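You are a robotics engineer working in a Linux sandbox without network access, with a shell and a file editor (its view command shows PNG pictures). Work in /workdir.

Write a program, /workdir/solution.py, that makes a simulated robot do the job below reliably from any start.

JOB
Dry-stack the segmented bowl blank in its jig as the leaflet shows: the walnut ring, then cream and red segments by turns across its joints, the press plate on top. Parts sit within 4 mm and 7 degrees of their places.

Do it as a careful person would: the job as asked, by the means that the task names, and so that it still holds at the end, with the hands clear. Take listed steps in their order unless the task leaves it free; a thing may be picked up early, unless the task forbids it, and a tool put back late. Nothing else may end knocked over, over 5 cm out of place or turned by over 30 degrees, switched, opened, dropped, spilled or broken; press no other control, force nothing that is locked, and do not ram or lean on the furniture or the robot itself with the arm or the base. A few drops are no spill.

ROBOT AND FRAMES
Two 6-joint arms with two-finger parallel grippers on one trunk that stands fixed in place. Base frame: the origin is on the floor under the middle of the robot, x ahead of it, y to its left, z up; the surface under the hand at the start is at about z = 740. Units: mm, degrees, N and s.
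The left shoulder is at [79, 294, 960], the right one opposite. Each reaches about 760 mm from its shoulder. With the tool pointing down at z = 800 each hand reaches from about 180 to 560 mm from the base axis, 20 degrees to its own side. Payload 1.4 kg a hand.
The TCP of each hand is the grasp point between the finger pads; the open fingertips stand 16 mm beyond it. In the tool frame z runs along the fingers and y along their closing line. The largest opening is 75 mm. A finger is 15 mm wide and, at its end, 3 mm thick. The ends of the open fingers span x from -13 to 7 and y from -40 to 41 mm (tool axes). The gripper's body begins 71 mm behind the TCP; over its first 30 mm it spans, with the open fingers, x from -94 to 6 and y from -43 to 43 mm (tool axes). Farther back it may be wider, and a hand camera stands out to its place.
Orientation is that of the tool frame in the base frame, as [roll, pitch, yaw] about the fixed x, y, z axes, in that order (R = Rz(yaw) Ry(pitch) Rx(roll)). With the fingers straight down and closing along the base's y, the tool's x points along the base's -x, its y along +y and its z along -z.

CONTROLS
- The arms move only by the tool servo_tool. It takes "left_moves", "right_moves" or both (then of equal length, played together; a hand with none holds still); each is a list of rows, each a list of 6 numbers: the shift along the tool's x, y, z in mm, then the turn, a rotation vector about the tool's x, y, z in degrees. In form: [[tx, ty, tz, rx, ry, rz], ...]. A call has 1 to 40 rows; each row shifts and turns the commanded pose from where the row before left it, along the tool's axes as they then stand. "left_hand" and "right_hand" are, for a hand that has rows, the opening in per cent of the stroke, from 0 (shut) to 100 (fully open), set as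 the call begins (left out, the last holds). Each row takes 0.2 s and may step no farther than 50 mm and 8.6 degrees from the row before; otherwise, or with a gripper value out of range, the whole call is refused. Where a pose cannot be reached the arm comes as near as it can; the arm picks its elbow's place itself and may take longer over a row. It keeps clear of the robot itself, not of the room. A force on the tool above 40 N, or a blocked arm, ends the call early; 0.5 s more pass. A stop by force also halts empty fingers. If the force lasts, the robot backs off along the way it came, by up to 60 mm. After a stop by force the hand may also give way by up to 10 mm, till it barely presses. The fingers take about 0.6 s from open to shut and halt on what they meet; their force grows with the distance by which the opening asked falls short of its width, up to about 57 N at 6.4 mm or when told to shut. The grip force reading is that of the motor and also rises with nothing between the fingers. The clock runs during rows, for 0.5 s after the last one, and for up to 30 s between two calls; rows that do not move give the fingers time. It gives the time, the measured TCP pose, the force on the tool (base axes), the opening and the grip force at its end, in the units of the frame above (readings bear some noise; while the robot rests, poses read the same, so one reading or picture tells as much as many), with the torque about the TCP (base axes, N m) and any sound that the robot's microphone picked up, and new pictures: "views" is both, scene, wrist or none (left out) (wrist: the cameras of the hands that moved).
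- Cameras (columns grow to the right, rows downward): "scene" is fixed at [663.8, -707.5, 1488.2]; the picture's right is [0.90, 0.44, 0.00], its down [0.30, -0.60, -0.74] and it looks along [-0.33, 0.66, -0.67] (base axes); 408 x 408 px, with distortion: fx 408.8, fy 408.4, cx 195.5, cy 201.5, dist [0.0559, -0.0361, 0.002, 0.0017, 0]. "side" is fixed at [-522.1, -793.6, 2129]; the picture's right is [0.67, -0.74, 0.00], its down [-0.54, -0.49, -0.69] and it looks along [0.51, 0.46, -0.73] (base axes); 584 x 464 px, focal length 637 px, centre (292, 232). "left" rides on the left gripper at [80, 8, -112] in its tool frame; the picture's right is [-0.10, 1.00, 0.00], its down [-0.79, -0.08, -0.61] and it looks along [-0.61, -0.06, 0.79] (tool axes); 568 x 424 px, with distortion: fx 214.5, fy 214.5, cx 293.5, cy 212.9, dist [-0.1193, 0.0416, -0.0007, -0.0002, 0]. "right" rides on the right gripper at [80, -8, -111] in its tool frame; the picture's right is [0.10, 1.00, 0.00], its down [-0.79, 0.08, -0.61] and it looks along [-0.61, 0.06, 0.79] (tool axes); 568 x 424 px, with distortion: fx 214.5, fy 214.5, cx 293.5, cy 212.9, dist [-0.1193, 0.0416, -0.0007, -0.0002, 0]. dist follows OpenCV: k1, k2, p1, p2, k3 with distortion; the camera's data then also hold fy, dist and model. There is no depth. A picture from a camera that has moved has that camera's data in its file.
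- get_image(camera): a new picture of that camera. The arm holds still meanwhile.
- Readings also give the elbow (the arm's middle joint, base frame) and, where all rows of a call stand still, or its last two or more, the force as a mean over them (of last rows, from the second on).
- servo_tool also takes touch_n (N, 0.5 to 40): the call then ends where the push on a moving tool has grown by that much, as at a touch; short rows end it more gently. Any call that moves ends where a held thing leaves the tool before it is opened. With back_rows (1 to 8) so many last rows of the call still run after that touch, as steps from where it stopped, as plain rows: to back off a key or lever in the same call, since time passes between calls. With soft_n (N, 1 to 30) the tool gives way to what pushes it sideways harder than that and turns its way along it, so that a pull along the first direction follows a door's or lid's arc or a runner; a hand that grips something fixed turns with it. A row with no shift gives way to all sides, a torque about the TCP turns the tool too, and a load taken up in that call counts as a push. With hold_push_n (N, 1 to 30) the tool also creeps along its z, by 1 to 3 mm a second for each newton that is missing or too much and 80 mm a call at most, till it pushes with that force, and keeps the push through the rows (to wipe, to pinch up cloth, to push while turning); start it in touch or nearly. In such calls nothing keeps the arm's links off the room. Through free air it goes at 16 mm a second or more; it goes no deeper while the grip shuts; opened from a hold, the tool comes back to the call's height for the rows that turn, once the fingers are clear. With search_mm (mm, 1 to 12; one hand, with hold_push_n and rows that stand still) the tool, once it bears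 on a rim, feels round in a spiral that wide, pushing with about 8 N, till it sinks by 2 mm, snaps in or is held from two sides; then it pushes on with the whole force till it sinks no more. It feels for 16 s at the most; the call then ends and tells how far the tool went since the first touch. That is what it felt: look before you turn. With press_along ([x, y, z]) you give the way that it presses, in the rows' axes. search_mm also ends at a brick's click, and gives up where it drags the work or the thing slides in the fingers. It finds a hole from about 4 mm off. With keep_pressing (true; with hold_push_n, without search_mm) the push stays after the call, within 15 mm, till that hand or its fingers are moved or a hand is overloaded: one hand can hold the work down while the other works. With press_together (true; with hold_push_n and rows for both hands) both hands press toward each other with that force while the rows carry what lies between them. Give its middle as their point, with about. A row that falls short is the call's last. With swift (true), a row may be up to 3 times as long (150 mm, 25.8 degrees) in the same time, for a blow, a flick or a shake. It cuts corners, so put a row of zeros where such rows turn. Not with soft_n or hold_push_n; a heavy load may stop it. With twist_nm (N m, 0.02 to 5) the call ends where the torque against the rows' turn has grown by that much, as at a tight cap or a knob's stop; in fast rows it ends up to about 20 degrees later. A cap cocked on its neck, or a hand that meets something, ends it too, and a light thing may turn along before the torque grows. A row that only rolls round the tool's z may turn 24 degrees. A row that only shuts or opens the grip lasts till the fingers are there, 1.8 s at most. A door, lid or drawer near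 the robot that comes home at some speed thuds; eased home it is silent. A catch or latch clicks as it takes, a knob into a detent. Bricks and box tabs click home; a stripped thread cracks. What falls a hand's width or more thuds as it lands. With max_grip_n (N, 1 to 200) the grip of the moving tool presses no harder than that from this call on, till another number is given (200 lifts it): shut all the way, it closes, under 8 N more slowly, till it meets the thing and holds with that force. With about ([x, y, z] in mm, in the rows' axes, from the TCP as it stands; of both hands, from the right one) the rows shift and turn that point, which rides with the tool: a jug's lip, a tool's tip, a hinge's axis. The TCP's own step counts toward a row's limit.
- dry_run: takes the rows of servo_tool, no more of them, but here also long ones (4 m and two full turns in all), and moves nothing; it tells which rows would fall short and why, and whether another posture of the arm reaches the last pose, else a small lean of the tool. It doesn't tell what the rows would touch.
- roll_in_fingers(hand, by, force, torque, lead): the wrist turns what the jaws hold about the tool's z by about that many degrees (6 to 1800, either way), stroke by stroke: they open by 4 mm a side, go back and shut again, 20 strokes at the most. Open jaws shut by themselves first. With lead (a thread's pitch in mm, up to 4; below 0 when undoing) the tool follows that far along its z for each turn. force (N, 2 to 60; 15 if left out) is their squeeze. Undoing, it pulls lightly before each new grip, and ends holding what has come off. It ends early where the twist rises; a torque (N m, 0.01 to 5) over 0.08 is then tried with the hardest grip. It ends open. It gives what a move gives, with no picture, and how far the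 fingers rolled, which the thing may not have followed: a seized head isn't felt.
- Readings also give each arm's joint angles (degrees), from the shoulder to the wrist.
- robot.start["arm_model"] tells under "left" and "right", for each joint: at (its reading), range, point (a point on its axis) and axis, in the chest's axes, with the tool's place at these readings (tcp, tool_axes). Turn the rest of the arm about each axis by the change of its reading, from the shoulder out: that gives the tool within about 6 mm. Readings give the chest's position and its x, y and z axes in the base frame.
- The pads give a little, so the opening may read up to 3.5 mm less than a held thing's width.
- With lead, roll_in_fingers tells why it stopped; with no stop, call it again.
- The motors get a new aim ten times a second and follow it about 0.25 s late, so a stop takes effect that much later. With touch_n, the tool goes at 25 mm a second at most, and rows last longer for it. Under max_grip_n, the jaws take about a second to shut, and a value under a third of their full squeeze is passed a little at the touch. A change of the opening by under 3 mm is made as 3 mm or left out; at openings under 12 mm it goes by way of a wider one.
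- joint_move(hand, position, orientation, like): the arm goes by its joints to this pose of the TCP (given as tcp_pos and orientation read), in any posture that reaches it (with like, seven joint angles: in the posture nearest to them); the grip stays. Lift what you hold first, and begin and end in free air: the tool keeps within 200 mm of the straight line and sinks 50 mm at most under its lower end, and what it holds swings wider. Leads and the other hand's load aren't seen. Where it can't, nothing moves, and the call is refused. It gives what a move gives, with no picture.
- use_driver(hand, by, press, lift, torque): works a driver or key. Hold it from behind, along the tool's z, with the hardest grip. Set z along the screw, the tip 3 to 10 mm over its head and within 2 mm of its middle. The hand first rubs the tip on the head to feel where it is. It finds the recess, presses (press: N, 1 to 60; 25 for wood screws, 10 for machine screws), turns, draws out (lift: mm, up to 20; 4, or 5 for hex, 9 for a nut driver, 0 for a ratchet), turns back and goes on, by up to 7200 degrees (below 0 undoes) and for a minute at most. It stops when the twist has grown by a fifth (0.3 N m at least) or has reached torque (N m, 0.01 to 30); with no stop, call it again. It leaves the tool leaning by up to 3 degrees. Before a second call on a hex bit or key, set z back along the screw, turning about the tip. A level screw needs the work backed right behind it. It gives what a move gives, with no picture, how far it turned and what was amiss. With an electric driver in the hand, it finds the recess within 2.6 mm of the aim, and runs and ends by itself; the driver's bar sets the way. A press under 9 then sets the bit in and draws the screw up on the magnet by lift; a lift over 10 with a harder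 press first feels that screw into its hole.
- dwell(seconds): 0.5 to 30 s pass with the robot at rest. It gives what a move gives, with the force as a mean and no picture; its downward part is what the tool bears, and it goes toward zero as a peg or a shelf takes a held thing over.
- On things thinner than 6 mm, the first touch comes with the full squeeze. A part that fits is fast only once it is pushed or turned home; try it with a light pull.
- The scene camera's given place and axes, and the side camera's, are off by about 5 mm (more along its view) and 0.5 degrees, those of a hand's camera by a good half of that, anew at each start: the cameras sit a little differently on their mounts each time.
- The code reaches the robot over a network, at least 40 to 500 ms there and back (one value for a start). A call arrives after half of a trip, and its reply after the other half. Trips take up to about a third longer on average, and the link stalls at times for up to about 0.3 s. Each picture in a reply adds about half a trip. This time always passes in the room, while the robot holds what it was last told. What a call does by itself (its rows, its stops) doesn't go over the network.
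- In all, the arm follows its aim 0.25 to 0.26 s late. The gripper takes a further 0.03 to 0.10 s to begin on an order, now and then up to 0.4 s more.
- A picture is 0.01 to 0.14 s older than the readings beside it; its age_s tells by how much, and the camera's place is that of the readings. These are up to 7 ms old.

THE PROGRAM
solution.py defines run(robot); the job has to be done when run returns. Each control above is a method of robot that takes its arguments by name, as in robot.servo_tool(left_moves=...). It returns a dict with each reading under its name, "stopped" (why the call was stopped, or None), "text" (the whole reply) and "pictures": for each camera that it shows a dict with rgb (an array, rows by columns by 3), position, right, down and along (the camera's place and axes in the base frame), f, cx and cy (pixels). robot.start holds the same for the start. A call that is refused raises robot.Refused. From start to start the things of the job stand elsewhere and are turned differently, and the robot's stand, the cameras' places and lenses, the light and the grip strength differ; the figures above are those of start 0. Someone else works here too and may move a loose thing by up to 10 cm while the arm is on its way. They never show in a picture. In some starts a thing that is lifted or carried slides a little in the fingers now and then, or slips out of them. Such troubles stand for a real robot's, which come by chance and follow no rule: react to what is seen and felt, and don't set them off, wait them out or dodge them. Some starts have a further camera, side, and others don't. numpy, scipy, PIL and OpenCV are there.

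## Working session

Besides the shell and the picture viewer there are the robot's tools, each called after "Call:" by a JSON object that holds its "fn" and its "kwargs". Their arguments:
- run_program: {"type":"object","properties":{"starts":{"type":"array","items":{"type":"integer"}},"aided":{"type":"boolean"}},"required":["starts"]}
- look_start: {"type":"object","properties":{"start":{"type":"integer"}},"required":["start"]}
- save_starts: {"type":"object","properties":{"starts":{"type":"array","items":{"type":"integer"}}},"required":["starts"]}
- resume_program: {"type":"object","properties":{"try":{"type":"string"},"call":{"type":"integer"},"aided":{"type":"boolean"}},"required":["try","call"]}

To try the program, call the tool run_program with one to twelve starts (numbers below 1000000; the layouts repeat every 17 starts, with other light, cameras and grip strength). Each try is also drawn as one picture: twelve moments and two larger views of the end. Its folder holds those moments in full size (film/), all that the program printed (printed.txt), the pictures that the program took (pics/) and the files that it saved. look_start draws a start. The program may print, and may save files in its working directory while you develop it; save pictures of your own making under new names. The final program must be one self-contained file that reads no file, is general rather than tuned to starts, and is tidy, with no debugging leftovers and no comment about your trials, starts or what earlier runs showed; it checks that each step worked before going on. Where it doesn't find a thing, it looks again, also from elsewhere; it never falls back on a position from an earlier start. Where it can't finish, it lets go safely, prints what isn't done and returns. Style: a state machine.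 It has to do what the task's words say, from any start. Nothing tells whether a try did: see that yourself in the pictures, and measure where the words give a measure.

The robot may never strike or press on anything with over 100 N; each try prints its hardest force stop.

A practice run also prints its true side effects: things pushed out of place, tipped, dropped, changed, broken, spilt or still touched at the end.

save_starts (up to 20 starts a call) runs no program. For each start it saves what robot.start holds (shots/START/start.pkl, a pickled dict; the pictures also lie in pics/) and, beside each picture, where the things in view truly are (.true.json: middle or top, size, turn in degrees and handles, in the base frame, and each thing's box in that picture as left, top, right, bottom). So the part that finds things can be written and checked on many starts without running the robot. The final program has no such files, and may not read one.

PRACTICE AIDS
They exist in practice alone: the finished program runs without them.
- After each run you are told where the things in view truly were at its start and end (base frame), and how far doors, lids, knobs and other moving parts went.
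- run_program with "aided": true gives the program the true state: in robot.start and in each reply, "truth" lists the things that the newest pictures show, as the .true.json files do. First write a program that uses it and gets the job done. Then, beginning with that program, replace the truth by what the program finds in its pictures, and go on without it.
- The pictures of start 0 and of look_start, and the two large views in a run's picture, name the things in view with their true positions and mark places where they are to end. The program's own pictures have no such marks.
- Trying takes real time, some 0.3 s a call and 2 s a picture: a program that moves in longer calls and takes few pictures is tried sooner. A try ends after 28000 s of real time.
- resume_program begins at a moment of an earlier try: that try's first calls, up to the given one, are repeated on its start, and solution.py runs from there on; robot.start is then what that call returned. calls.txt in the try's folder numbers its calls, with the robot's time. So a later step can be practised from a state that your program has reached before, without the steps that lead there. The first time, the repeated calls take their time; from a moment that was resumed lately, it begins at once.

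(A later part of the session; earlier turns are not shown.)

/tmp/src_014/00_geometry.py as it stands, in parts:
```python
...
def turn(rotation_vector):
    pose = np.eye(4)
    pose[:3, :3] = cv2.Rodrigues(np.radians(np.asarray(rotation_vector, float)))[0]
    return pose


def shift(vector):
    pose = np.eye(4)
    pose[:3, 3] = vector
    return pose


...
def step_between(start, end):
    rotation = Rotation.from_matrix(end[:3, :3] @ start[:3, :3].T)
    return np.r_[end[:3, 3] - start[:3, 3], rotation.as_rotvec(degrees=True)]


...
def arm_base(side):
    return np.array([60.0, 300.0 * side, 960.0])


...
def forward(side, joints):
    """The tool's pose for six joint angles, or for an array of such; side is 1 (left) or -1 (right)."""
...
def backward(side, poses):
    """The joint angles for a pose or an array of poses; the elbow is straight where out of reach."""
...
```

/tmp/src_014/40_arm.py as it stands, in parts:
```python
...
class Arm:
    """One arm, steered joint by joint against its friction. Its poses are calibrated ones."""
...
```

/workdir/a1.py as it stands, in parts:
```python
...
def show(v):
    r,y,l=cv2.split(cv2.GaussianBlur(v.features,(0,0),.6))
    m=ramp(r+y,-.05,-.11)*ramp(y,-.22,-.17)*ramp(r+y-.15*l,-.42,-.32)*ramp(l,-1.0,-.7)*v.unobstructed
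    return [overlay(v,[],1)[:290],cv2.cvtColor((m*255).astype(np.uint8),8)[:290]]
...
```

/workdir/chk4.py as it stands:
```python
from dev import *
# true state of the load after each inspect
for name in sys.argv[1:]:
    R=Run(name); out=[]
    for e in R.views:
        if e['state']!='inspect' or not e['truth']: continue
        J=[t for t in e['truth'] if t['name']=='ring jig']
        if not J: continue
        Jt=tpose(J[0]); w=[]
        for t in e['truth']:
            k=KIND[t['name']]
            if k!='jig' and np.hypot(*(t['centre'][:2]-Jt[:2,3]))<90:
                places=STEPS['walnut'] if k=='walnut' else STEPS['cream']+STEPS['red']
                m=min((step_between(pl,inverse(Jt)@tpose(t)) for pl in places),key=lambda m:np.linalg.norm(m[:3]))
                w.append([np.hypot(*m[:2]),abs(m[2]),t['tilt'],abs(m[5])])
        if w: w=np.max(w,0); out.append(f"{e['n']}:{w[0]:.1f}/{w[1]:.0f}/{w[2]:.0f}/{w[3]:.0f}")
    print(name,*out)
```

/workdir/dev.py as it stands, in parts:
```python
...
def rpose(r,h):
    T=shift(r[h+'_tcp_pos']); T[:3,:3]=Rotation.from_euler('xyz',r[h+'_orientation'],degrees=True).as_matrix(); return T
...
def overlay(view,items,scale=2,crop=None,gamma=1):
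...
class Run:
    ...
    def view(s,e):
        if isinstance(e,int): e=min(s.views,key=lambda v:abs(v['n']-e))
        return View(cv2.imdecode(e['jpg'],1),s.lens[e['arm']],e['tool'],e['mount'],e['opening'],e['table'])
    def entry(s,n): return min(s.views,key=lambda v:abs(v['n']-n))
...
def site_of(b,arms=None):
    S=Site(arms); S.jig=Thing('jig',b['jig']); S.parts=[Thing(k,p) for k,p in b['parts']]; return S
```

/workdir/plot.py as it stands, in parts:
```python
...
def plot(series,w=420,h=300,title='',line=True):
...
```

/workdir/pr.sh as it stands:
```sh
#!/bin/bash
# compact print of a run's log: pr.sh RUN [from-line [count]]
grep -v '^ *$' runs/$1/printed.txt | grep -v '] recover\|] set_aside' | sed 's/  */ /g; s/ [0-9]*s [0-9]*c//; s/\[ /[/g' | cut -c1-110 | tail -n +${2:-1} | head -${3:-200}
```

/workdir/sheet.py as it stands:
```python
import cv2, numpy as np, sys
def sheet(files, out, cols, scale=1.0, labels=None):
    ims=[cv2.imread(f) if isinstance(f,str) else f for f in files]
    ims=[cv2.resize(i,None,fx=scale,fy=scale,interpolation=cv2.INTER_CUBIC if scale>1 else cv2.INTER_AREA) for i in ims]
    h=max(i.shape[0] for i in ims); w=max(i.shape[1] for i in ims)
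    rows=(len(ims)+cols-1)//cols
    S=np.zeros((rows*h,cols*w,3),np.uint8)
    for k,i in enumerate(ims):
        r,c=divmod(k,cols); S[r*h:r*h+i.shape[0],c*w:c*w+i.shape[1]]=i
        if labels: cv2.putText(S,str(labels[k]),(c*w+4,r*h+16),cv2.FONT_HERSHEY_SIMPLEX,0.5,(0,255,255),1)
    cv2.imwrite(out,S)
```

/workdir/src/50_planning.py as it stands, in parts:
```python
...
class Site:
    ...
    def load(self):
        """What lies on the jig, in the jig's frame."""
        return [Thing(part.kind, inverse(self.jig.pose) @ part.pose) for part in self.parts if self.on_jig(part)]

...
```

```bash
cd /workdir && ./pr.sh 016_start15 | grep -v 'inspect miss'; echo; ./pr.sh 016_start4 | grep -v 'inspect miss'; python chk4.py 016_start13 016_start15 016_start9 016_start4
```

```text
[28] calibrate 
[53] survey [('walnut', 8), ('cream', 4), ('red', 4), ('plate', 1)] merit 0.78
[53] plan walnut [406. 377.3 757.3] tilt 1 left cost 1.1 lean 0 -> jig [32.5 -32.5 9. ]
[88] plan walnut [283.2 550.8 757.3] tilt 1 left cost 1.1 lean 0 -> jig [45.9 -0. 9. ]
[142] verify walnut worst [1.1 0.2 0.2 3.5]
[142] plan walnut [347.5 375. 757.3] tilt 1 left cost 1.7 lean 10 -> jig [32.5 32.5 9. ]
[169] plan walnut [227.3 526.8 757.3] tilt 1 left cost 1.1 lean 0 -> jig [-0. 45.9 9. ]
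[197] plan walnut [302.9 446.7 757.3] tilt 1 left cost 1.1 lean 0 -> jig [0. -45.9 9. ]
[231] plan walnut [288.9 377.5 757.3] tilt 2 left cost 1.2 lean 0 -> jig [-32.5 -32.5 9. ]
[261] plan walnut [222.1 438.3 757.3] tilt 1 left cost 2.5 lean 10 -> jig [-45.9 0. 9. ]
[284] plan walnut [186.6 326.2 757.3] tilt 1 left cost 7.2 lean 20 -> spot [247. 193. 748.3]
[301] plan walnut [247. 193.1 748.1] tilt 0 left cost 1.2 lean 0 -> jig [-32.5 32.5 9. ]
[340] verify cream worst [1.4 0.2 0.2 1.4]
[340] plan cream [275.8 -87.7 757.3] tilt 1 left cost 0.4 lean 0 -> jig [20.5 -49.4 27. ]
[370] plan cream [429.9 -133.2 757.3] tilt 0 right cost 0.1 lean 0 -> jig [-49.4 -20.5 27. ]
[400] plan cream [340.3 -89. 757.3] tilt 1 right cost 1.2 lean 10 -> jig [-20.5 49.4 27. ]
fit_segment: the part is blocked on its way
[446] survey [('walnut', 8), ('cream', 4), ('red', 4), ('plate', 1)] merit 0.78
[446] plan cream [305.4 -64.5 757.3] tilt 2 right cost 1.5 lean 10 -> jig [-20.5 49.4 27. ]
[520] verify cream worst [2.3 0.3 0.2 1.4]
[520] plan cream [196.2 -105.6 757.3] tilt 1 right cost 2.9 lean 10 -> spot [247. -65. 757.3]
[540] plan cream [243.4 -66.6 757.2] tilt 1 left cost 4.3 lean 30 -> jig [49.4 20.5 27. ]
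[578] verify cream worst [2.9 0.2 0.3 1.4]
[578] plan cream [316.5 150.5 791.8] tilt 0 left cost 0.8 lean 0 -> jig [-20.5 49.4 27. ]
[611] verify red worst [2.1 0.2 0.3 1.4]
[611] plan red [278.5 -170.4 757.3] tilt 1 right cost 0.2 lean 0 -> jig [-20.5 -49.4 27. ]
[648] plan red [339. -224.6 757.3] tilt 0 right cost 0.4 lean 10 -> jig [-49.4 20.5 27. ]
[685] plan red [406.3 -229.7 757.3] tilt 1 right cost 0.4 lean 10 -> jig [49.4 -20.5 27. ]
plan: no part that is needed next can be taken to its place
[723] verify red worst [2.2 0.2 0.2 1.4]
[748] survey [('walnut', 8), ('cream', 4), ('red', 4), ('plate', 1)] merit 0.78
[748] plan red [181.2 -206.7 757.3] tilt 1 right cost 10.1 lean 10 -> spot [247. -74. 757.3]
grip: the fingers do not hold the red part
[764] verify red worst [2.1 0.2 0.2 1.4]
[789] survey [('walnut', 8), ('cream', 4), ('red', 4), ('plate', 1)] merit 0.78
[789] plan red [248.3 -194.9 757.3] tilt 1 left cost 3.0 lean 20 -> jig [20.5 49.4 27. ]
[831] verify plate worst [2.5 0.3 0.3 1.4]
[831] plan plate [445.8 519.8 748.3] tilt 0 left cost 0.0 lean 0 -> jig [0. 0. 36.]
[854] fit_plate 
verify: a red part is not where it was
[865] verify red worst [2.3 0.9 0.2 1.4]
[941] survey [('walnut', 8), ('cream', 4), ('red', 3), ('plate', 1)] merit 0.78
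[941] plan plate [332. 99.9 800. ] tilt 0 left cost 0.0 lean 0 -> spot [247. -107. 748.3]
plan: no part that is needed next can be taken to its place
not done: 1 x red not in place
not done: 1 x plate not in place
[960] finish 

[28] calibrate 
[53] survey [('walnut', 8), ('cream', 4), ('red', 4), ('plate', 1)] merit 0.83
[53] plan walnut [414.3 292.3 758.6] tilt 1 left cost 1.1 lean 0 -> jig [-32.5 -32.5 9. ]
[81] plan walnut [332.2 305.3 758.6] tilt 1 left cost 1.1 lean 0 -> jig [0. -45.9 9. ]
[116] plan walnut [351.1 477.2 758.6] tilt 1 left cost 1.1 lean 0 -> jig [-45.9 0. 9. ]
[142] plan walnut [488.9 282.1 758.6] tilt 1 left cost 1.1 lean 0 -> jig [-32.5 32.5 9. ]
[167] plan walnut [333.9 397.2 758.6] tilt 0 left cost 1.1 lean 0 -> jig [0. 45.9 9. ]
[204] plan walnut [270.3 500.4 758.6] tilt 0 left cost 1.1 lean 0 -> jig [32.5 32.5 9. ]
[229] plan walnut [273.4 396.5 758.6] tilt 0 left cost 1.1 lean 0 -> jig [45.9 0. 9. ]
grip: the fingers do not hold the walnut part
[245] verify walnut worst [2.3 0.1 0.1 1.3]
[270] survey [('walnut', 8), ('cream', 4), ('red', 4), ('plate', 1)] merit 0.83
[270] plan walnut [260.2 460.9 758.6] tilt 0 left cost 1.7 lean 10 -> jig [32.5 -32.5 9. ]
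[312] plan walnut [270.7 306.5 758.6] tilt 0 left cost 1.2 lean 0 -> jig [45.9 0. 9. ]
[355] verify cream worst [1.6 0.1 0.1 1.3]
[355] plan cream [337.6 -68. 758.6] tilt 0 left cost 0.1 lean 0 -> jig [20.5 -49.4 27. ]
[397] plan cream [408.2 -104.1 758.6] tilt 0 right cost 0.2 lean 0 -> jig [-49.4 -20.5 27. ]
[446] plan cream [470.9 -96.9 758.6] tilt 1 right cost 2.9 lean 30 -> jig [-20.5 49.4 27. ]
[478] plan cream [221.6 -111.4 756.3] tilt 21 right cost 5.0 lean 20 -> spot [313. 1. 749.6]
[495] plan cream [314. -1.4 748.3] tilt 0 left cost 0.4 lean 0 -> jig [49.4 20.5 27. ]
[530] verify red worst [2. 0.2 0.4 1. ]
[530] plan red [438.1 -230.8 758.6] tilt 1 right cost 0.2 lean 0 -> jig [-20.5 -49.4 27. ]
[568] verify red worst [2.8 0.2 0.2 0.6]
[568] plan red [379.9 55.2 793.8] tilt 0 right cost 0.6 lean 0 -> jig [-20.5 -49.4 27. ]
[609] plan red [339.5 -149.9 758.6] tilt 0 left cost 1.3 lean 20 -> jig [20.5 49.4 27. ]
[649] verify cream worst [3.8 0.6 0.3 0.6]
[649] plan cream [374.2 156.6 793. ] tilt 0 left cost 0.6 lean 0 -> spot [271. 85. 749.6]
[667] plan red [416. 158.1 792.3] tilt 0 left cost 0.7 lean 0 -> spot [304. 19. 749.6]
[684] plan cream [269.9 85.4 749.8] tilt 1 left cost 0.6 lean 0 -> jig [-20.5 49.4 27. ]
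[723] verify red worst [2. 0.2 0.3 1. ]
[723] plan red [303.2 16.5 748.2] tilt 1 left cost 0.6 lean 0 -> jig [20.5 49.4 27. ]
[751] plan red [256.7 -290.1 754.7] tilt 20 right cost 1.6 lean 10 -> jig [-49.4 20.5 27. ]
[797] verify red worst [2. 0.3 0.4 0.6]
[797] plan red [412.1 -173.6 758.6] tilt 0 left cost 4.6 lean 30 -> jig [49.4 -20.5 27. ]
[848] verify plate worst [2.3 0.3 0.3 0.6]
[848] plan plate [490.5 430.7 749.6] tilt 0 left cost 0.0 lean 0 -> jig [0. 0. 36.]
[869] fit_plate 
[880] verify None worst [2.3 0.7 0.2 1.1]
The blank is stacked and the press plate is on.
[881] finish 
016_start13 84:0.5/0/0/0 124:2.5/0/0/2 152:1.1/0/0/1 177:1.7/0/0/1 239:2.1/0/0/1 274:2.1/0/0/1 332:2.1/0/0/1 375:2.1/0/0/1 430:2.1/0/0/0 489:2.1/0/0/0 515:2.1/0/0/1 565:2.1/0/0/2 622:3.9/10/45/11 679:6.7/10/49/22
016_start15 88:1.5/0/0/3 135:1.5/0/0/3 169:1.5/0/0/3 197:1.5/0/0/3 231:1.6/0/0/3 261:1.4/0/0/2 284:1.4/0/0/1 301:1.4/0/0/1 333:1.9/0/0/1 370:1.9/1/0/1 400:1.9/1/0/1 421:1.9/1/0/1 513:3.7/1/0/1 540:3.7/1/0/1 571:3.7/1/0/1 604:2.7/1/0/1 648:2.7/1/0/1 685:2.7/1/0/1 715:2.7/1/0/1 824:2.7/1/0/1 858:2.7/1/0/1 959:2.7/1/0/1
016_start9 84:1.8/0/0/1 110:1.2/0/0/1 142:1.6/0/0/0 171:1.6/0/0/1 201:1.6/0/0/0 236:1.6/0/0/0 264:1.9/0/0/1 286:1.6/0/0/1 343:1.6/0/0/1 377:1.6/0/0/1 407:1.6/1/0/1 435:1.6/1/0/1 463:1.6/1/0/1 517:2.9/1/0/1 616:1.6/1/0/1 636:2.2/1/0/1 730:2.2/1/0/2 763:2.2/1/0/2 796:2.2/1/0/2 839:4.0/1/0/1 876:2.2/1/0/1 921:2.9/0/0/3 976:2.9/0/0/3 1025:2.2/0/0/3 1055:1.7/0/0/3 1100:1.9/1/180/180 1129:1.6/1/180/180 1178:1.6/1/180/180 1206:2.6/1/180/180 1245:4.8/1/180/180 1317:1.6/1/180/180
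016_start4 81:0.7/0/0/1 116:2.2/0/0/1 142:2.2/0/0/1 167:2.2/0/0/1 204:2.2/0/0/1 229:2.2/0/0/1 312:1.0/0/0/1 348:1.5/0/0/1 397:2.5/0/0/1 446:2.5/0/0/1 478:2.5/0/0/1 495:2.5/0/0/1 523:2.5/0/0/1 561:1.6/0/0/1 609:1.6/0/0/1 642:3.8/0/0/2 667:2.9/0/0/2 684:1.6/0/0/1 716:1.6/0/0/1 751:1.6/0/0/1 790:1.6/0/0/1 841:2.5/1/0/1 873:2.5/1/0/1
```

View /workdir/runs/016_start13/film.png

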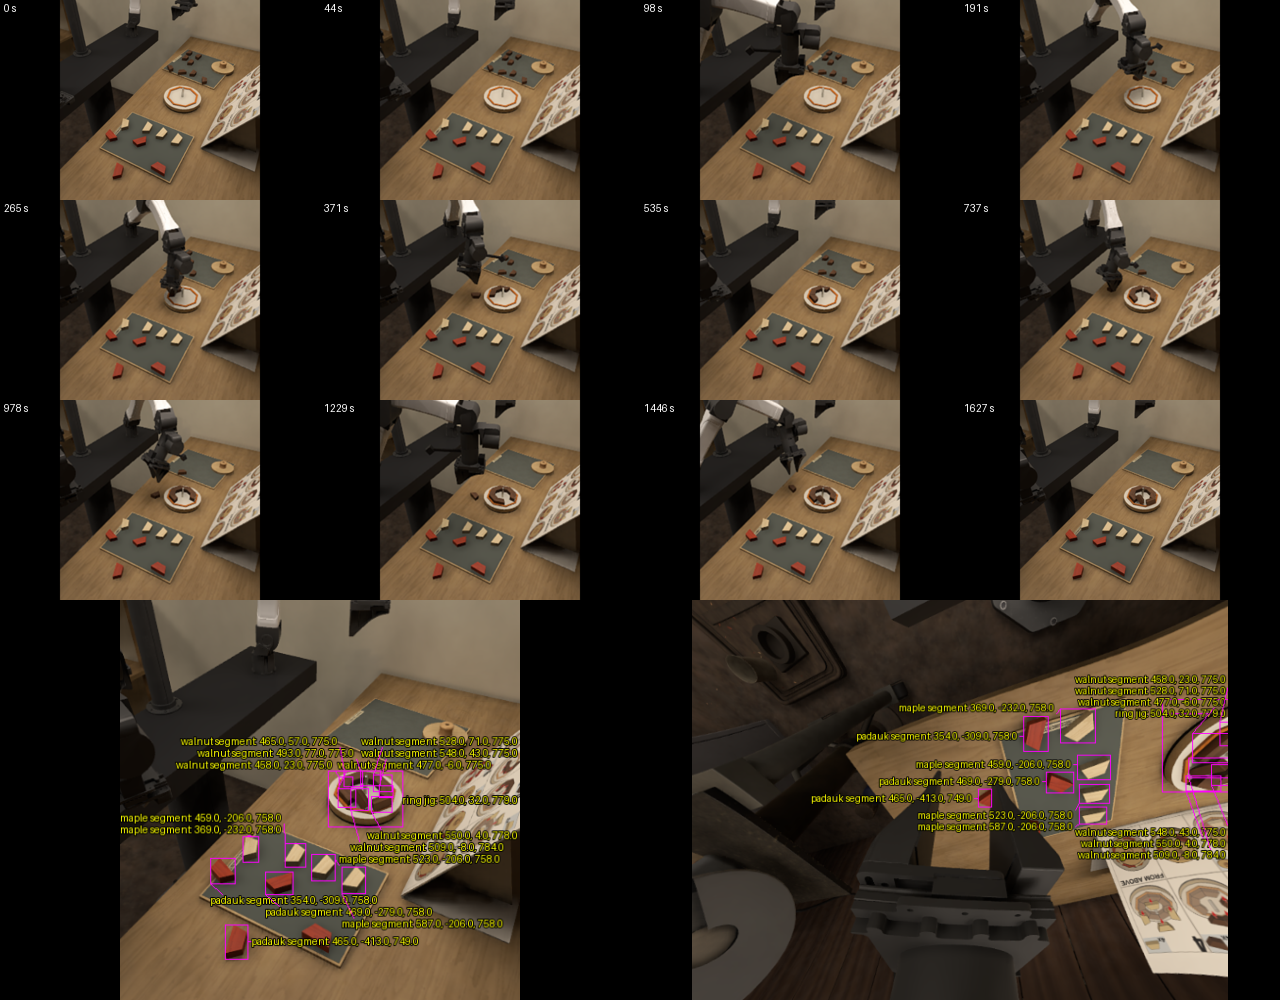

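```bash
cd /workdir && cat an1.py show3.py show2.py show1.py; python an1.py 016_start13 152 178
```

```text
from dev import *
R=Run(sys.argv[1]); a,b=int(sys.argv[2]),int(sys.argv[3])
last={}; B=None
for e in R.log:
    if e['type']=='call':
        h=e['kw'].get('hand') or ('left' if 'left_moves' in e['kw'] else 'right')
        if h+'_tcp_pos' not in e['r']: continue
        side=1 if h=='left' else -1
        q=backward(side,rpose(e['r'],h)); T=R.cal[h].tool(q)
        if a<=e['n']<=b:
            m=step_between(np.eye(4),inverse(B['goal'])@T@B['hold']).round(1) if B and B['hold'] is not None else T[:3,3].round(1)
            print(e['n'],e['state'][:5],len(e['kw'].get(h+'_moves',[])),m,'dq',(q-last.get(h,q)).round(1),'Fz',round(e['r'][h+'_force'][2]),e['r']['stopped'] or '')
        last[h]=q
    elif e['type'] in('take_aim','state'):
        B=e['after']
        if a<=e['n']<=b and e['type']=='take_aim':
            V=R.entry(e['n']); k=B['parts'][B['part']][0]; t=tnear(V,k,(T@B['hold'])[:3,3]); J=tnear(V,'jig',T[:3,3]); s=''
            if t and J:
                J=tpose(J); J=J@turn(-45*round(step_between(B['jig'],J)[5]/45)*Z)
                s=step_between(np.eye(4),inverse(J@inverse(B['jig'])@B['goal'])@tpose(t))[[0,1,2,5]].round(1)
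            print('   aim',step_between(np.eye(4),inverse(B['goal'])@T@B['hold']).round(1),'true',s,'q',q.round(0))
from dev import *
# crops round the held/target part with belief before (red) and after (green)
ims=[]
for a in sys.argv[1:]:
    name,n=a.split(':'); R=Run(name); e=R.entry(int(n)); v=R.view(e); B=e['before']; k,T=B['parts'][B['part']]
    if B['hold'] is not None: T=v.tool@B['hold']
    A=R.after(e,'take_aim') or next(x['after'] for x in R.log if x['type']=='state' and x['n']>=e['n'])
    items=[(SHAPES[k],T,(0,0,255))]
    if A['part'] is not None: items.append((SHAPES[k],A['parts'][A['part']][1],(0,255,0)))
    ims.append(overlay(v,items,4,(v.project(T[None,:3,3])[0],65),0.9))
rows=[np.hstack(ims[i:i+3]+[np.zeros_like(ims[0])]*(3-len(ims[i:i+3]))) for i in range(0,len(ims),3)]
cv2.imwrite('v/show.png',np.vstack(rows))
from dev import *
# crops of the jig in given views with true parts placed in the fitted jig (green) and jig (red)
ims=[]
for a in sys.argv[1:]:
    name,n=a.split(':'); R=Run(name); e=R.entry(int(n)); v=R.view(e)
    F=[x for x in R.log if x['type']=='find_again' and x['n']==e['n']]; jig=Thing('jig',F[0]['after']['jig']); J=tnear(e,'jig',jig.position)
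    Jt=tpose(J); Jt=Jt@turn(45*round(step_between(Jt,jig.pose)[5]/45)*Z); P=[]
    for t in e['truth']:
        if KIND[t['name']]!='jig' and np.hypot(*(t['centre'][:2]-Jt[:2,3]))<70:
            rel=inverse(Jt)@tpose(t); rel[2,3]=9 if rel[2,3]<18 else 27; P.append(Thing(KIND[t['name']],jig.pose@rel))
    c=v.project(jig.position[None]+9*Z)[0]
    ims.append(overlay(v,[(jig.shape,jig.pose,(0,0,255),P)]+[(p.shape,p.pose,(0,255,0),[jig]+[o for o in P if o is not p]) for p in P],4,(c,75),0.6))
rows=[np.hstack(ims[i:i+3]+[np.zeros_like(ims[0])]*(3-len(ims[i:i+3]))) for i in range(0,len(ims),3)]
cv2.imwrite('v/show.png',np.vstack(rows))
from dev import *
# crops of the jig in given views with the belief before (green) 
R=Run(sys.argv[1]); ims=[]
for n in map(int,sys.argv[2:]):
    e=R.entry(n); v=R.view(e); B=e['before']; S=site_of(B); c=v.project(S.jig.position[None]+9*Z)[0]
    a=overlay(v,[],4,(c,70),0.6); ims.append(a)
rows=[np.hstack(ims[i:i+3]+[np.zeros_like(ims[0])]*(3-len(ims[i:i+3]))) for i in range(0,len(ims),3)]
cv2.imwrite('v/show.png',np.vstack(rows))
153 appro 3 [454.5  61.3 873.4] dq [-0.  -0.1  0.5 -0.3 -0.1  0.1] Fz 2 
154 appro 19 [344.7 235.3 848.1] dq [-13.  -46.6  79.6 -42.9  -4.6 -71.7] Fz 2 
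155 appro 0 [344.6 235.2 848.1] dq [ 0. -0.  0. -0.  0.  0.] Fz 1 
157 grip 8 [344.4 234.2 799. ] dq [  0.2   7.3   4.2 -10.9   0.1   0.6] Fz 1 
158 grip 7 [343.9 234.5 773. ] dq [-0.1  4.4  1.6 -5.9 -0.1 -0. ] Fz 0 
159 grip 6 [343.9 234.  773.1] dq [ 0.1 -0.   0.  -0.   0.1  0. ] Fz 0 
160 grip 7 [345.7 234.2 796.3] dq [-0.2 -4.  -1.4  5.  -0.  -0. ] Fz -1 
161 carry 8 [ 240.5 -128.2   65.5   -1.1    0.5  -14.5] dq [-0.1 -8.2 -5.7 13.7 -0.  -0.1] Fz -1 
162 carry 21 [ 4.3 -1.1 61.4 -0.5 -0.3  0.2] dq [ 21.5  56.2 -91.9  35.3   5.6  35.8] Fz -1 
   aim [ 1.7 -1.2 60.8  0.8  1.1  0.4] true [ 3.6 -1.8 63.5 -0. ] q [36. 66. 30. 73. 91.  7.]
164 fit_s 7 [ 3.6  8.  18.5 -0.1 -0.7  0.3] dq [ 1.3  3.2  3.3 -4.6  0.9  1. ] Fz 0 
165 fit_s 2 [-1.6  7.6 22.   0.   0.7  0.3] dq [-0.1 -0.7  0.7 -1.3 -0.  -0. ] Fz 1 
166 fit_s 2 [ 1.5  8.2 22.3  0.4  0.   0.2] dq [-0.  -0.1  0.1  0.7 -0.4 -0.1] Fz 0 
167 fit_s 2 [-0.1  8.6 22.5  0.4  0.3  0.2] dq [ 0.   0.1 -0.3 -0.1 -0.1 -0. ] Fz 0 
168 fit_s 7 [ 0.   8.9 17.2 -0.1  0.6  0. ] dq [ 0.2 -0.7  2.5 -2.1  0.5  0. ] Fz -1 
169 carry 7 [ 69.7 -49.5  87.1  -0.3  -0.4 116.8] dq [-0.  -2.7 -5.   7.9  0.1  0. ] Fz 0 
170 carry 29 [-0.3 -0.7 88.6 -0.2  0.1  0.1] dq [   7.   -25.6   46.3  -10.6  -11.2 -109.6] Fz 0 
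   aim [ 0.1 -0.9 89.5 -0.3 -0.7  0.3] true [ 1.3 -0.1 89.7 -0.3] q [  45.   40.   78.   63.   81. -102.]
172 set_a 9 [-0.5  0.7 22.   0.  -0.1  0. ] dq [ -0.1   5.7   6.3 -11.4  -0.5  -0.4] Fz 0 
173 set_a 9 [-0.5 -0.3 -0.3  0.1 -0.1  0. ] dq [ 0.1  2.6  0.9 -3.5 -0.   0.1] Fz 0 
174 relea 3 [-0.4 -0.4 -0.2  0.1 -0.1  0. ] dq [-0.  0. -0.  0.  0. -0.] Fz 0 
175 relea 8 [-0.3 -0.1 27.8  0.1 -0.1 -0. ] dq [-0.  -3.  -1.7  4.7  0.  -0.1] Fz -1 
176 inspe 8 [385.6   0.2 846.6] dq [-0.1 -4.7 -4.8  9.2 -0.  -0.1] Fz -1 
178 surve 3 [385.6   0.3 846.5] dq [-0. -0.  0. -0.  0. -0.] Fz -1 
```

```bash
cd /workdir && python an1.py 016_start13 342 368 | grep -v 'appro\|grip'; echo; python an1.py 016_start13 410 423; echo; python an1.py 016_start9 272 280; echo; python an1.py 016_start15 408 415
```

```text
342 carry 29 [ 5.9 -6.8 59.2 -0.5 -0.7  0.2] dq [ 31.4  31.5 -55.9  12.5  35.1 135.2] Fz -1 
   aim [ 4.1 -8.3 58.8  0.2 -1.8  0.4] true [ 5.9 -8.3 60.5  0. ] q [ 36.  66.  31.  69. 105.  50.]
344 fit_s 7 [-0.6 10.  23.1  0.3  0.   0. ] dq [ 1.4  6.2 -4.  -3.4  1.5  0.6] Fz -1 
345 fit_s 7 [-1.2 10.4 11.7  0.4  0.2  0.1] dq [ 0.  -0.5  3.7 -3.3  0.1  0.1] Fz 1 
346 fit_s 2 [-1.  10.  11.2  0.4  0.1  0.1] dq [-0.  -0.1  0.3 -0.2 -0.1 -0. ] Fz -1 
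347 fit_s 2 [-4.5 13.1 17.1  1.2  0.8  0.1] dq [-0.1  0.2 -1.5  0.3 -0.  -0. ] Fz 1 
348 fit_s 2 [ 0.8  6.6  7.9 -0.2 -0.6  0.1] dq [-0.1  0.2  1.4  0.4 -0.2 -0. ] Fz -1 
349 fit_s 2 [ 0.2 10.   8.6  0.4 -0.5  0.1] dq [ 0.1  0.3 -0.6 -0.2 -0.3  0.1] Fz -1 
   aim [ 1.5 10.6  7.4  0.2  1.2 -0.2] true [ 2.8 10.7  9.5 -1. ] q [ 37.  72.  30.  63. 106.  51.]
351 fit_s 2 [-0.8  9.2  9.6 -0.1  1.9 -0.1] dq [-0.  -0.3  0.2 -0.1  0.7 -0.1] Fz -1 
352 fit_s 2 [ 1.5  6.7  5.2 -0.6  1.2 -0.1] dq [-0.1  0.   0.8 -0.1 -0.3 -0. ] Fz -2 
353 fit_s 2 [-3.5 13.4 14.9  0.9  2.3  0. ] dq [ 0.   0.3 -2.5  0.4 -0.1  0.2] Fz 1 
354 fit_s 2 [ 0.6 10.3  3.1 -0.5  1.2 -0.2] dq [ 0.1  2.2 -2.   1.6  0.1 -0.1] Fz -2 
355 fit_s 2 [ 2.9  7.2  3.4 -1.3  0.9 -0.2] dq [ 0.1 -0.3  0.5  0.6  0.4  0. ] Fz 0 
356 fit_s 2 [-5.  14.4 20.1  0.5  2.7 -0. ] dq [-0.1  0.1 -3.7  1.   0.2 -0. ] Fz 1 
357 fit_s 2 [-3.4 10.9 15.3 -0.3  2.1  0.3] dq [-0.1  1.5 -2.   1.7  0.2  0.3] Fz 1 
   aim [-5.9 13.4 20.7  0.4  0.9  0.5] true [-5.3 15.6 25.5  0. ] q [ 37.  76.  21.  68. 107.  51.]
359 fit_s 7 [-2.  10.6 13.9  0.4  0.4 -0.3] dq [-0.  -3.9  9.3 -5.2 -0.5 -0.7] Fz 0 
360 fit_s 2 [ 0.5  7.8  8.9 -0.1 -0.2 -0.1] dq [-0.  -0.   1.1 -0.2 -0.1  0.2] Fz -1 
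361 fit_s 2 [-0.5  9.5  9.3  0.2 -0.1 -0. ] dq [-0.   0.3 -0.6  0.  -0.1  0.1] Fz 1 
362 fit_s 2 [ 0.1  9.5  9.3  0.1 -0.1  0. ] dq [ 0.1 -0.   0.1  0.1  0.1  0.1] Fz 0 
363 fit_s 2 [-0.8 10.2 11.7  0.3  0.1 -0.4] dq [-0.  -0.2 -0.  -0.2 -0.1 -0.5] Fz -1 
364 fit_s 2 [-0.8 10.4  7.9  0.1  0.  -0.5] dq [ 0.   0.7 -0.6  0.1  0.  -0. ] Fz 0 
365 fit_s 2 [-1.1  9.8 10.4  0.   0.  -0.2] dq [-0.   0.2 -1.   0.9  0.1  0.2] Fz -1 
366 fit_s 2 [-1.4 10.1 12.1  0.2  0.1  0.1] dq [-0.  -0.2 -0.1  0.1  0.   0.3] Fz -1 
367 carry 8 [  39.2 -161.8   87.2    0.    -1.3  131.9] dq [-0.  -6.3  0.4  6.6  0.  -0. ] Fz -1 
368 carry 33 [-0.8 -2.  91.3 -0.6 -0.  -0.2] dq [   2.7  -39.3   68.1  -20.5  -37.  -126.7] Fz 1 

410 carry 9 [ 153.9  -82.3   64.7    0.3   -1.  -133. ] dq [-0.2 -6.5 -6.4 12.9  0.  -0. ] Fz 1 
411 carry 33 [ 2.6 -3.4 68.4  0.4  0.2 -0. ] dq [ -4.1  37.6 -67.2  18.2  34.8 126.5] Fz 1 
   aim [ 3.5 -3.9 66.8  0.6 -0.  -0.1] true [ 3.8 -3.8 67.5  1. ] q [ 36.  66.  29.  70. 106.  51.]
413 fit_s 7 [-2.5 10.  25.3  0.4  0.5  0.3] dq [ 0.7  9.  -8.5 -0.5  0.7  1. ] Fz 0 
414 fit_s 2 [ 1.2  7.2 16.3 -0.3 -0.5  0.2] dq [ 0.  -0.2  2.3 -0.9 -0.3 -0.1] Fz -2 
415 fit_s 2 [-0.1  9.  27.7  0.5  0.2  0.1] dq [ 0.  -1.8  1.1 -0.3 -0.  -0. ] Fz 0 
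416 fit_s 2 [ 2.   6.9 15.5 -0.2 -0.4  0. ] dq [ 0.  -0.1  2.8 -1.8  0.  -0.1] Fz -1 
417 fit_s 2 [ 4.3  3.9  6.2 -0.9 -0.9 -0.1] dq [-0.  -0.1  2.2 -1.3  0.  -0.1] Fz -2 
418 fit_s 4 [-2.5 11.6 34.3  1.5  1.2 -0.1] dq [-0.  -2.6 -0.7  0.   0.1 -0. ] Fz -1 
419 fit_s 2 [-3.6 12.5 32.6  1.6  1.3 -0.1] dq [-0.   0.8 -1.2  0.3 -0.   0. ] Fz -1 
420 fit_s 2 [-0.2  9.3 20.5  0.6  0.1 -0.2] dq [-0.   1.3 -0.1  0.3 -0.3 -0.1] Fz -2 
421 fit_s 7 [-3.4 12.5 14.9  0.8  0.8  0.3] dq [ 0.1  1.6 -1.7 -0.3  0.5  0.5] Fz 0 
422 carry 8 [  49.6 -114.9   83.7   -0.4    0.2  132.6] dq [-0.1 -9.5  9.1  1.1 -0.1 -0.1] Fz 0 
423 carry 33 [-0.3 -1.  90.8 -0.5 -0.  -0. ] dq [   3.2  -26.6   46.3  -10.   -36.  -126.8] Fz 0 

272 grip 7 [196.5 360.8 800. ] dq [ 1.1 -4.9 -1.7  6.1 -0.5  1.1] Fz -2 
273 carry 8 [-193.9  116.7   66.4    9.7    3.6   39.9] dq [  0.1 -10.8  -5.   15.4  -0.    0.1] Fz -2 
274 carry 15 [ 2.6 -0.8 67.1 -0.1 -0.9  0.3] dq [ 42.1  26.9 -39.3  11.1 -10.7  -1.4] Fz 0 
   aim [ 1.2  0.8 66.4 -0.5 -1.1  0.2] true [ 1.9 -1.7 66.5  3. ] q [24. 33. 95. 65. 88.  2.]
276 fit_s 7 [ 0.6  9.  22.8  0.1 -0.3  0.1] dq [-1.   5.2  3.  -7.3  0.9 -0.9] Fz -1 
277 fit_s 7 [-1.   9.2 14.1  0.   0.2  0.1] dq [-0.   1.2  0.4 -1.2  0.  -0. ] Fz 3 
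278 carry 8 [  9.2 162.3  86.5   0.4   0.1 -52.3] dq [-0.  -4.7 -4.2  8.8  0.1 -0. ] Fz -2 
279 carry 14 [ 1.3 -1.1 92.7 -0.4 -0.4 -0.1] dq [  3.3  16.5 -31.4   5.5 -16.6  53.9] Fz 0 
   aim [ 1.9 -2.4 92.6 -0.2 -0.5  0.3] true [ 2.7 -2.3 90.5  0.6] q [26. 51. 63. 71. 72. 55.]

408 grip 7 [340.4 -91.4 791.8] dq [ 0.1 -3.6 -0.9  4.5 -0.  -0. ] Fz -1 
409 carry 8 [ -36.3 -238.2   46.3   -0.6   -0.4   69.8] dq [-0.1 -7.  -5.3 12.1 -0.  -0.1] Fz -1 
410 carry 21 [ 0.4  0.5 49.2  0.2 -0.1  0.1] dq [ 20.7  45.7 -79.5  34.2  13.5  89.6] Fz 0 
   aim [-0.2 -0.4 48.   0.5 -0.5  0.1] true [-1.7 -0.6 48.5  0.5] q [61. 66. 30. 74. 97. 50.]
412 fit_s 6 [ 2.5 11.6 32.4  1.2 -1.  -0.2] dq [ 0.6  4.2 -4.8 -0.2  0.   1. ] Fz 0 
413 carry 5 [200.4 101.1  79.8   0.6  -1.6 -46.2] dq [-0.  -4.4  5.7 -1.5  0.  -0.1] Fz -2 
414 carry 19 [ 1.   0.3 81.9  0.1 -0.6  0.2] dq [-15.1 -47.8  81.3 -35.2  -9.4 -60.9] Fz 0 
   aim [ 0.   0.  82.9  0.  -0.1 -0.1] true [ 2.  -0.2 83.8  0.5] q [ 46.  18. 112.  37.  88. -10.]
```

```bash
cd /workdir && cat plot.py | head -40; cat > nud0.py <<'E'
from dev import *
# every servo call with the commanded joint path reconstructed
def calls(name):
    R=Run(name); aim={h:rpose(R.start,h) for h in('left','right')}; q={h:backward(1 if h=='left' else -1,aim[h]) for h in aim}
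    for e in R.log:
        if e['type']!='call': continue
        h=e['kw'].get('hand') or ('left' if 'left_moves' in e['kw'] else 'right'); side=1 if h=='left' else -1
        if h+'_tcp_pos' not in e['r']: continue
        q1=backward(side,rpose(e['r'],h)); path=[backward(side,aim[h])]
        if e['name']=='joint_move':
            aim[h]=shift(e['kw']['position']); aim[h][:3,:3]=Rotation.from_euler('xyz',e['kw']['orientation'],degrees=True).as_matrix()
        else:
            for r in e['kw'][h+'_moves']:
                aim[h]=aim[h]@shift(r[:3])@turn(r[3:]); path.append(backward(side,aim[h]))
            yield dict(run=name,n=e['n'],state=e['state'],h=h,q0=q[h],q1=q1,path=np.array(path),t=e['r']['time_s'],F=e['r'][h+'_force'],reach=np.hypot(*(aim[h][:3,3]-arm_base(side))[:2]),cal=R.cal[h])
        q[h]=q1
if __name__=='__main__':
    import os
    D=[c for n in sorted(os.listdir('runs')) if n[:3] in('014','015','016') and os.path.exists(f'runs/{n}/log.pkl') for c in calls(n)]
    for c in D: c.pop('cal')
    pickle.dump(D,open('/tmp/calls.pkl','wb')); print(len(D))
    for i,c in enumerate(D):
        if c['run']=='016_start13' and 344<=c['n']<=358:
            print(c['n'],'q',c['q0'][1:4].round(1),'aim0',(c['path'][0]-c['q0'])[1:4].round(1),'pull',(c['path'][1]-c['q0'])[1:4].round(1),'end',(c['path'][-1]-c['q0'])[1:4].round(1),'got',(c['q1']-c['q0'])[1:4].round(1),'dt',round(c['t']-D[i-1]['t'],2))
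E
python nud0.py
```

```text
import cv2, numpy as np
COL=[(255,0,0),(0,140,0),(0,0,255),(200,0,200),(0,150,200),(120,120,0),(0,0,0)]
def plot(series,w=420,h=300,title='',line=True):
    im=np.full((h,w,3),255,np.uint8)
    X=np.concatenate([np.asarray(s[0],float) for s in series]);Y=np.concatenate([np.asarray(s[1],float) for s in series])
    x0,x1,y0,y1=X.min(),X.max()+1e-9,Y.min(),Y.max()+1e-9
    f=lambda x,y:(int(30+(x-x0)/(x1-x0)*(w-40)),int(h-25-(y-y0)/(y1-y0)*(h-45)))
    if y0<0<y1: cv2.line(im,f(x0,0),f(x1,0),(200,200,200))
    if x0<0<x1: cv2.line(im,f(0,y0),f(0,y1),(200,200,200))
    for k,s in enumerate(series):
        P=[f(x,y) for x,y in zip(s[0],s[1])]
        for i,p in enumerate(P):
            cv2.circle(im,p,2,COL[k%7],-1)
            if line and i: cv2.line(im,P[i-1],p,COL[k%7],1,cv2.LINE_AA)
    cv2.putText(im,f'{title} x[{x0:.2f},{x1:.2f}] y[{y0:.2f},{y1:.2f}]',(5,14),cv2.FONT_HERSHEY_SIMPLEX,0.45,(0,0,0),1)
    return im
8362
344 q [66.2 30.9 69.3] aim0 [-0.4 -0.4 -0.5] pull [ 2.7 -1.3 -1.9] end [ 6.  -3.7 -3.5] got [ 6.2 -4.  -3.4] dt 2.3
345 q [72.4 26.9 65.9] aim0 [-0.3  0.2 -0.1] pull [-2.1  1.8 -1.7] end [-0.7  4.2 -3.7] got [-0.5  3.7 -3.3] dt 2.0
346 q [71.9 30.6 62.6] aim0 [-0.1  0.5 -0.3] pull [-0.2  2.6 -2. ] end [-0.2  0.5 -0.3] got [-0.1  0.3 -0.2] dt 1.0
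347 q [71.7 31.  62.4] aim0 [-0.   0.2 -0.1] pull [-0.2  2.6 -2.1] end [-0.2  0.4 -0.3] got [ 0.2 -1.5  0.3] dt 1.0
348 q [71.9 29.5 62.7] aim0 [-0.3  1.9 -0.6] pull [ 4.1 -0.2  2.3] end [ 0.7 -0.2  0.7] got [0.2 1.4 0.4] dt 1.2
349 q [72.1 30.9 63.1] aim0 [ 0.5 -1.6  0.4] pull [-0.2 -0.2 -2.5] end [-0.2 -0.2 -0.5] got [ 0.3 -0.6 -0.2] dt 1.0
351 q [72.3 30.2 62.9] aim0 [-0.4  0.4 -0.3] pull [-0.2 -0.2  0. ] end [-0.2 -0.2  0. ] got [-0.3  0.2 -0.1] dt 1.3
352 q [72.  30.4 62.7] aim0 [ 0.2 -0.4  0.1] pull [-0.2 -0.2  1. ] end [-0.2 -0.2  0.2] got [ 0.   0.8 -0.1] dt 1.1
353 q [72.1 31.3 62.7] aim0 [-0.2 -1.   0.2] pull [-0.2 -2.5  0. ] end [-0.2 -0.8  0. ] got [ 0.3 -2.5  0.4] dt 1.0
354 q [72.3 28.7 63.1] aim0 [-0.4  1.7 -0.4] pull [ 3.8 -0.2  2.7] end [ 0.5 -0.2  0.8] got [ 2.2 -2.   1.6] dt 1.0
355 q [74.6 26.7 64.7] aim0 [-1.7  1.8 -0.8] pull [-3.4 -0.2  1.8] end [-0.7 -0.2  0.5] got [-0.3  0.5  0.6] dt 1.0
356 q [74.3 27.2 65.3] aim0 [-0.4 -0.7 -0.2] pull [-0.2 -2.9  0. ] end [-0.2 -1.   0. ] got [ 0.1 -3.7  1. ] dt 1.0
357 q [74.4 23.5 66.3] aim0 [-0.3  2.6 -1. ] pull [ 4.8 -0.2  2.7] end [ 1.  -0.2  0.9] got [ 1.5 -2.   1.7] dt 1.2
```

```bash
cd /workdir && cat > nud1.py <<'E'
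from dev import *
from plot import plot
D=pickle.load(open('/tmp/calls.pkl','rb'))
SAG=Arm.SAG
N=[c for c in D if len(c['path'])==3 and c['state'] in('fit_segment','fit_plate','grip','set_aside')]
G=[c for c in D if len(c['path'])>4 and np.abs(c['path'][-1]-c['path'][0]).max()>0.3 and c['state'] in('fit_segment','grip')]
for nm,S in(('nudge',N),('glide',G)):
  print(nm,len(S))
  for lo,hi in((20,32),(32,38),(38,45),(45,55),(55,70),(70,90),(90,170)):
    s=[c for c in S if lo<=c['q0'][2]<hi]
    if not s: continue
    E=np.array([c['q1']-(c['path'][-1]+SAG) for c in s])
    P=np.array([step_between(forward(1,c['path'][-1]+SAG),forward(1,c['q1']))[:3] for c in s])
    print(lo,hi,len(s),'mean',E.mean(0),'sd',E.std(0),'xy',np.sqrt((P[:,:2]**2).sum(1).mean()).round(1),'z',P[:,2].mean().round(1),P[:,2].std().round(1))
ims=[]
for j in(0,1,2,3):
    ser=[]
    for lo,hi in((20,40),(40,60),(60,170)):
        s=[c for c in N if lo<=c['q0'][2]<hi]
        ser.append(([(c['path'][1]+SAG-c['q0'])[j] for c in s],[(c['q1']-c['q0'])[j] for c in s]))
    ims.append(plot(ser[::-1],600,420,f'j{j}',False))
cv2.imwrite('v/show.png',np.vstack([np.hstack(ims[:2]),np.hstack(ims[2:])]))
E
python nud1.py
```

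```text
nudge 2146
20 32 29 mean [-0.    0.02 -0.31  0.07  0.01  0.01] sd [0.05 0.51 1.39 0.57 0.07 0.07] xy 3.2 z 1.4 6.6
32 38 47 mean [-0.01 -0.05  0.13 -0.06  0.01 -0.02] sd [0.05 0.32 0.67 0.39 0.09 0.09] xy 1.8 z -0.2 3.1
38 45 84 mean [-0.    0.03  0.12 -0.05  0.    0.01] sd [0.05 0.24 0.48 0.28 0.1  0.08] xy 1.3 z -0.8 2.0
45 55 272 mean [-0.   -0.01 -0.01  0.02  0.01  0.  ] sd [0.04 0.15 0.23 0.22 0.1  0.1 ] xy 0.9 z 0.1 1.3
55 70 389 mean [-0.   -0.02 -0.01  0.01  0.   -0.  ] sd [0.05 0.14 0.19 0.19 0.11 0.1 ] xy 1.1 z 0.2 1.2
70 90 596 mean [-0.01 -0.02 -0.01  0.03 -0.    0.  ] sd [0.06 0.14 0.13 0.19 0.1  0.09] xy 0.8 z 0.2 1.0
90 170 729 mean [-0.   -0.   -0.01  0.02  0.   -0.  ] sd [0.08 0.15 0.07 0.16 0.1  0.11] xy 0.8 z 0.1 0.8
glide 1740
20 32 19 mean [-0.05 -0.08  0.02 -0.05 -0.03  0.03] sd [0.05 0.81 1.13 0.62 0.13 0.18] xy 2.7 z 0.6 5.8
32 38 27 mean [-0.03  0.02  0.13 -0.09 -0.06 -0.08] sd [0.08 0.47 0.48 0.26 0.12 0.13] xy 1.4 z -0.7 3.2
38 45 41 mean [-0.01 -0.1   0.15 -0.09 -0.04  0.  ] sd [0.08 0.31 0.49 0.33 0.11 0.13] xy 1.1 z 0.2 2.1
45 55 129 mean [ 0.01 -0.01  0.07 -0.02 -0.    0.01] sd [0.08 0.36 0.73 0.45 0.12 0.14] xy 1.3 z -0.3 2.2
55 70 215 mean [-0.   -0.03 -0.    0.   -0.02 -0.01] sd [0.09 0.27 0.37 0.3  0.13 0.13] xy 1.3 z 0.2 1.9
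70 90 396 mean [-0.01 -0.04 -0.02  0.01 -0.01 -0.01] sd [0.09 0.26 0.3  0.27 0.14 0.14] xy 1.2 z 0.3 1.6
90 170 913 mean [-0.   -0.05 -0.04  0.04  0.01  0.01] sd [0.12 0.21 0.24 0.23 0.12 0.14] xy 1.2 z 0.3 1.0
```

```bash
cd /workdir && python an1.py 016_start13 497 510; python an1.py 016_start13 600 618;  cat > show4.py <<'E'
from dev import *
# whole views with the believed jig drawn
ims=[]
for a in sys.argv[1:]:
    name,n=a.split(':'); R=Run(name); e=R.entry(int(n)); v=R.view(e); S=site_of(e['before'])
    im=overlay(v,[(S.jig.shape,S.jig.pose,(0,0,255),S.parts)],1,None,0.8); cv2.putText(im,str(e['n']),(5,20),0,0.6,(0,255,255),2); ims.append(im)
rows=[np.hstack(ims[i:i+2]+[np.zeros_like(ims[0])]*(2-len(ims[i:i+2]))) for i in range(0,len(ims),2)]
cv2.imwrite('v/show.png',np.vstack(rows))
E
```

```text
497 grip 2 [412.2 226.6 796.5] dq [-0.  -0.1  0.1 -0.2 -0.3 -0. ] Fz 0 
498 grip 7 [411.9 226.8 773.4] dq [ 0.2  2.   1.3 -3.3  0.6  0. ] Fz 0 
499 grip 6 [411.9 227.2 773.7] dq [ 0.  -0.  -0.  -0.1  0.1 -0. ] Fz 0 
500 grip 7 [410.8 225.3 791. ] dq [-0.  -1.7 -0.9  3.1 -0.  -0. ] Fz -2 
501 carry 9 [-114.9 -228.    60.7   -0.3    0.2  -20.6] dq [-0.1 -2.2 -9.3 11.8 -0.2 -0.1] Fz 0 
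502 carry 16 [ 0.5 -0.6 63.3 -0.  -0.2 -0. ] dq [-29.9 -20.4  38.  -16.  -31.6 -40. ] Fz 0 
   aim [ 0.9 -0.6 64.3  0.4 -2.4 -0.1] true [ 3.9 -0.5 65.5  0. ] q [ 29.  47.  72.  23.  73. -22.]
504 fit_s 7 [ 0.5  8.  22.1 -0.  -0.5 -0. ] dq [-1.2  3.6  4.5 -9.5 -1.7 -0.2] Fz 0 
505 fit_s 7 [ 0.   7.9  7.6 -0.  -0.4 -0. ] dq [ 0.   1.5  0.8 -2.4 -0.   0.1] Fz 0 
   aim [ 0.2  7.9  7.1  0.   1.9 -0. ] true [3.4 7.6 9.5 0. ] q [ 28.  52.  78.  11.  71. -22.]
507 carry 8 [-194.1  -75.    89.4   -1.7    1.1   86.6] dq [-0.1 -5.2 -4.2  9.6 -0.1 -0.1] Fz -1 
508 carry 25 [ 0.4 -0.3 88.9  0.1 -0.5  0.1] dq [ 32.2  -7.    7.5  37.4  58.6 111.7] Fz 0 
   aim [ 0.1 -0.4 89.2  0.2 -3.3  0.1] true [ 2.1 -0.2 90.5 -0.4] q [ 60.  40.  81.  58. 129.  90.]
510 set_a 9 [-0.2  0.4 20.8  0.  -0.4  0. ] dq [  1.2   7.    5.6 -11.5   2.9   1.7] Fz 0 
600 carry 9 [  97.  -124.9   65.1    0.7    0.7  -86.6] dq [-0.  -6.6 -6.2 12.8 -0.  -0.2] Fz 0 
601 carry 23 [-0.2 -0.4 66.4 -0.   0.1 -0.1] dq [ -18.9   19.7  -33.3   -7.6  -43.2 -100.4] Fz 1 
   aim [ 0.3  0.3 67.7 -0.1 -1.9 -0.4] true [ 5.6  0.6 70.5 -1. ] q [ 30.  56.  52.  44.  77. -23.]
603 fit_s 7 [ 2.9  7.2 16.7 -0.2 -0.8  0.1] dq [ -1.    1.9   8.4 -11.1  -1.2  -1. ] Fz -1 
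604 fit_s 2 [ 1.5  8.8 21.7  0.4 -0.2 -0.2] dq [ 0.  -0.7  0.5 -0.6  0.4  0.1] Fz 0 
605 fit_s 7 [-4.   9.1 11.5  0.3  1.   0.2] dq [ 0.   1.1  0.7 -2.9 -0.7 -0. ] Fz 0 
606 fit_s 2 [-3.6  9.7 11.7  0.4  1.   0.2] dq [-0.  -0.1  0.1 -0.1  0.1 -0. ] Fz 0 
607 fit_s 2 [-3.1 10.9 11.5  0.4  0.9 -0. ] dq [-0.1  0.1 -0.2  0.1  0.1  0.1] Fz -1 
608 fit_s 2 [-2.9 10.4 11.2  0.4  0.9 -0.2] dq [ 0.  -0.1  0.2 -0.1  0.   0.2] Fz 0 
609 fit_s 2 [-2.7 10.3 11.2  0.4  0.9  0.2] dq [-0.  -0.   0.1  0.  -0.1 -0.4] Fz -1 
610 fit_s 2 [-2.6  9.7 11.1  0.4  0.8  0. ] dq [ 0.1  0.  -0.   0.1  0.1  0.2] Fz 0 
611 fit_s 2 [-2.5  8.9 11.1  0.4  0.7  0. ] dq [ 0.1 -0.   0.   0.1  0.1  0.1] Fz -1 
612 fit_s 2 [-2.4  8.8 11.   0.6  0.5 -0. ] dq [ 0.1  0.  -0.1  0.1  0.4  0. ] Fz 0 
   aim [-2.6  8.9 11.   0.8  0.5 -0. ] true [ 3.2  9.8 13.5 -1. ] q [ 30.  58.  62.  30.  76. -24.]
614 carry 8 [-193.7  -73.8   86.8    0.1    0.6   86.5] dq [-0.  -3.1 -5.8  9.1 -0.1 -0.1] Fz 0 
615 carry 25 [ 0.8  0.2 88.6  0.3 -0.2  0. ] dq [ 27.9 -14.4  22.5  20.4  45.6 110.2] Fz 0 
   aim [ 0.7  0.1 88.2  0.3  0.9  0.1] true [ 4.7 -0.  90.  -0.5] q [ 57.  40.  79.  59. 122.  86.]
617 set_a 9 [ 0.1 -0.2 22.8  0.  -0.  -0. ] dq [ -0.4   5.5   6.1 -11.9  -0.9  -0.2] Fz -1 
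618 set_a 9 [-0.4 -1.3 -0.6 -0.  -0.  -0.1] dq [-0.   2.8  0.8 -3.7 -0.   0. ] Fz -1 
```

```bash
cd /workdir && python show4.py 016_start13:503 016_start13:506 016_start13:602 016_start13:613 && echo ok
```

```text
ok
```

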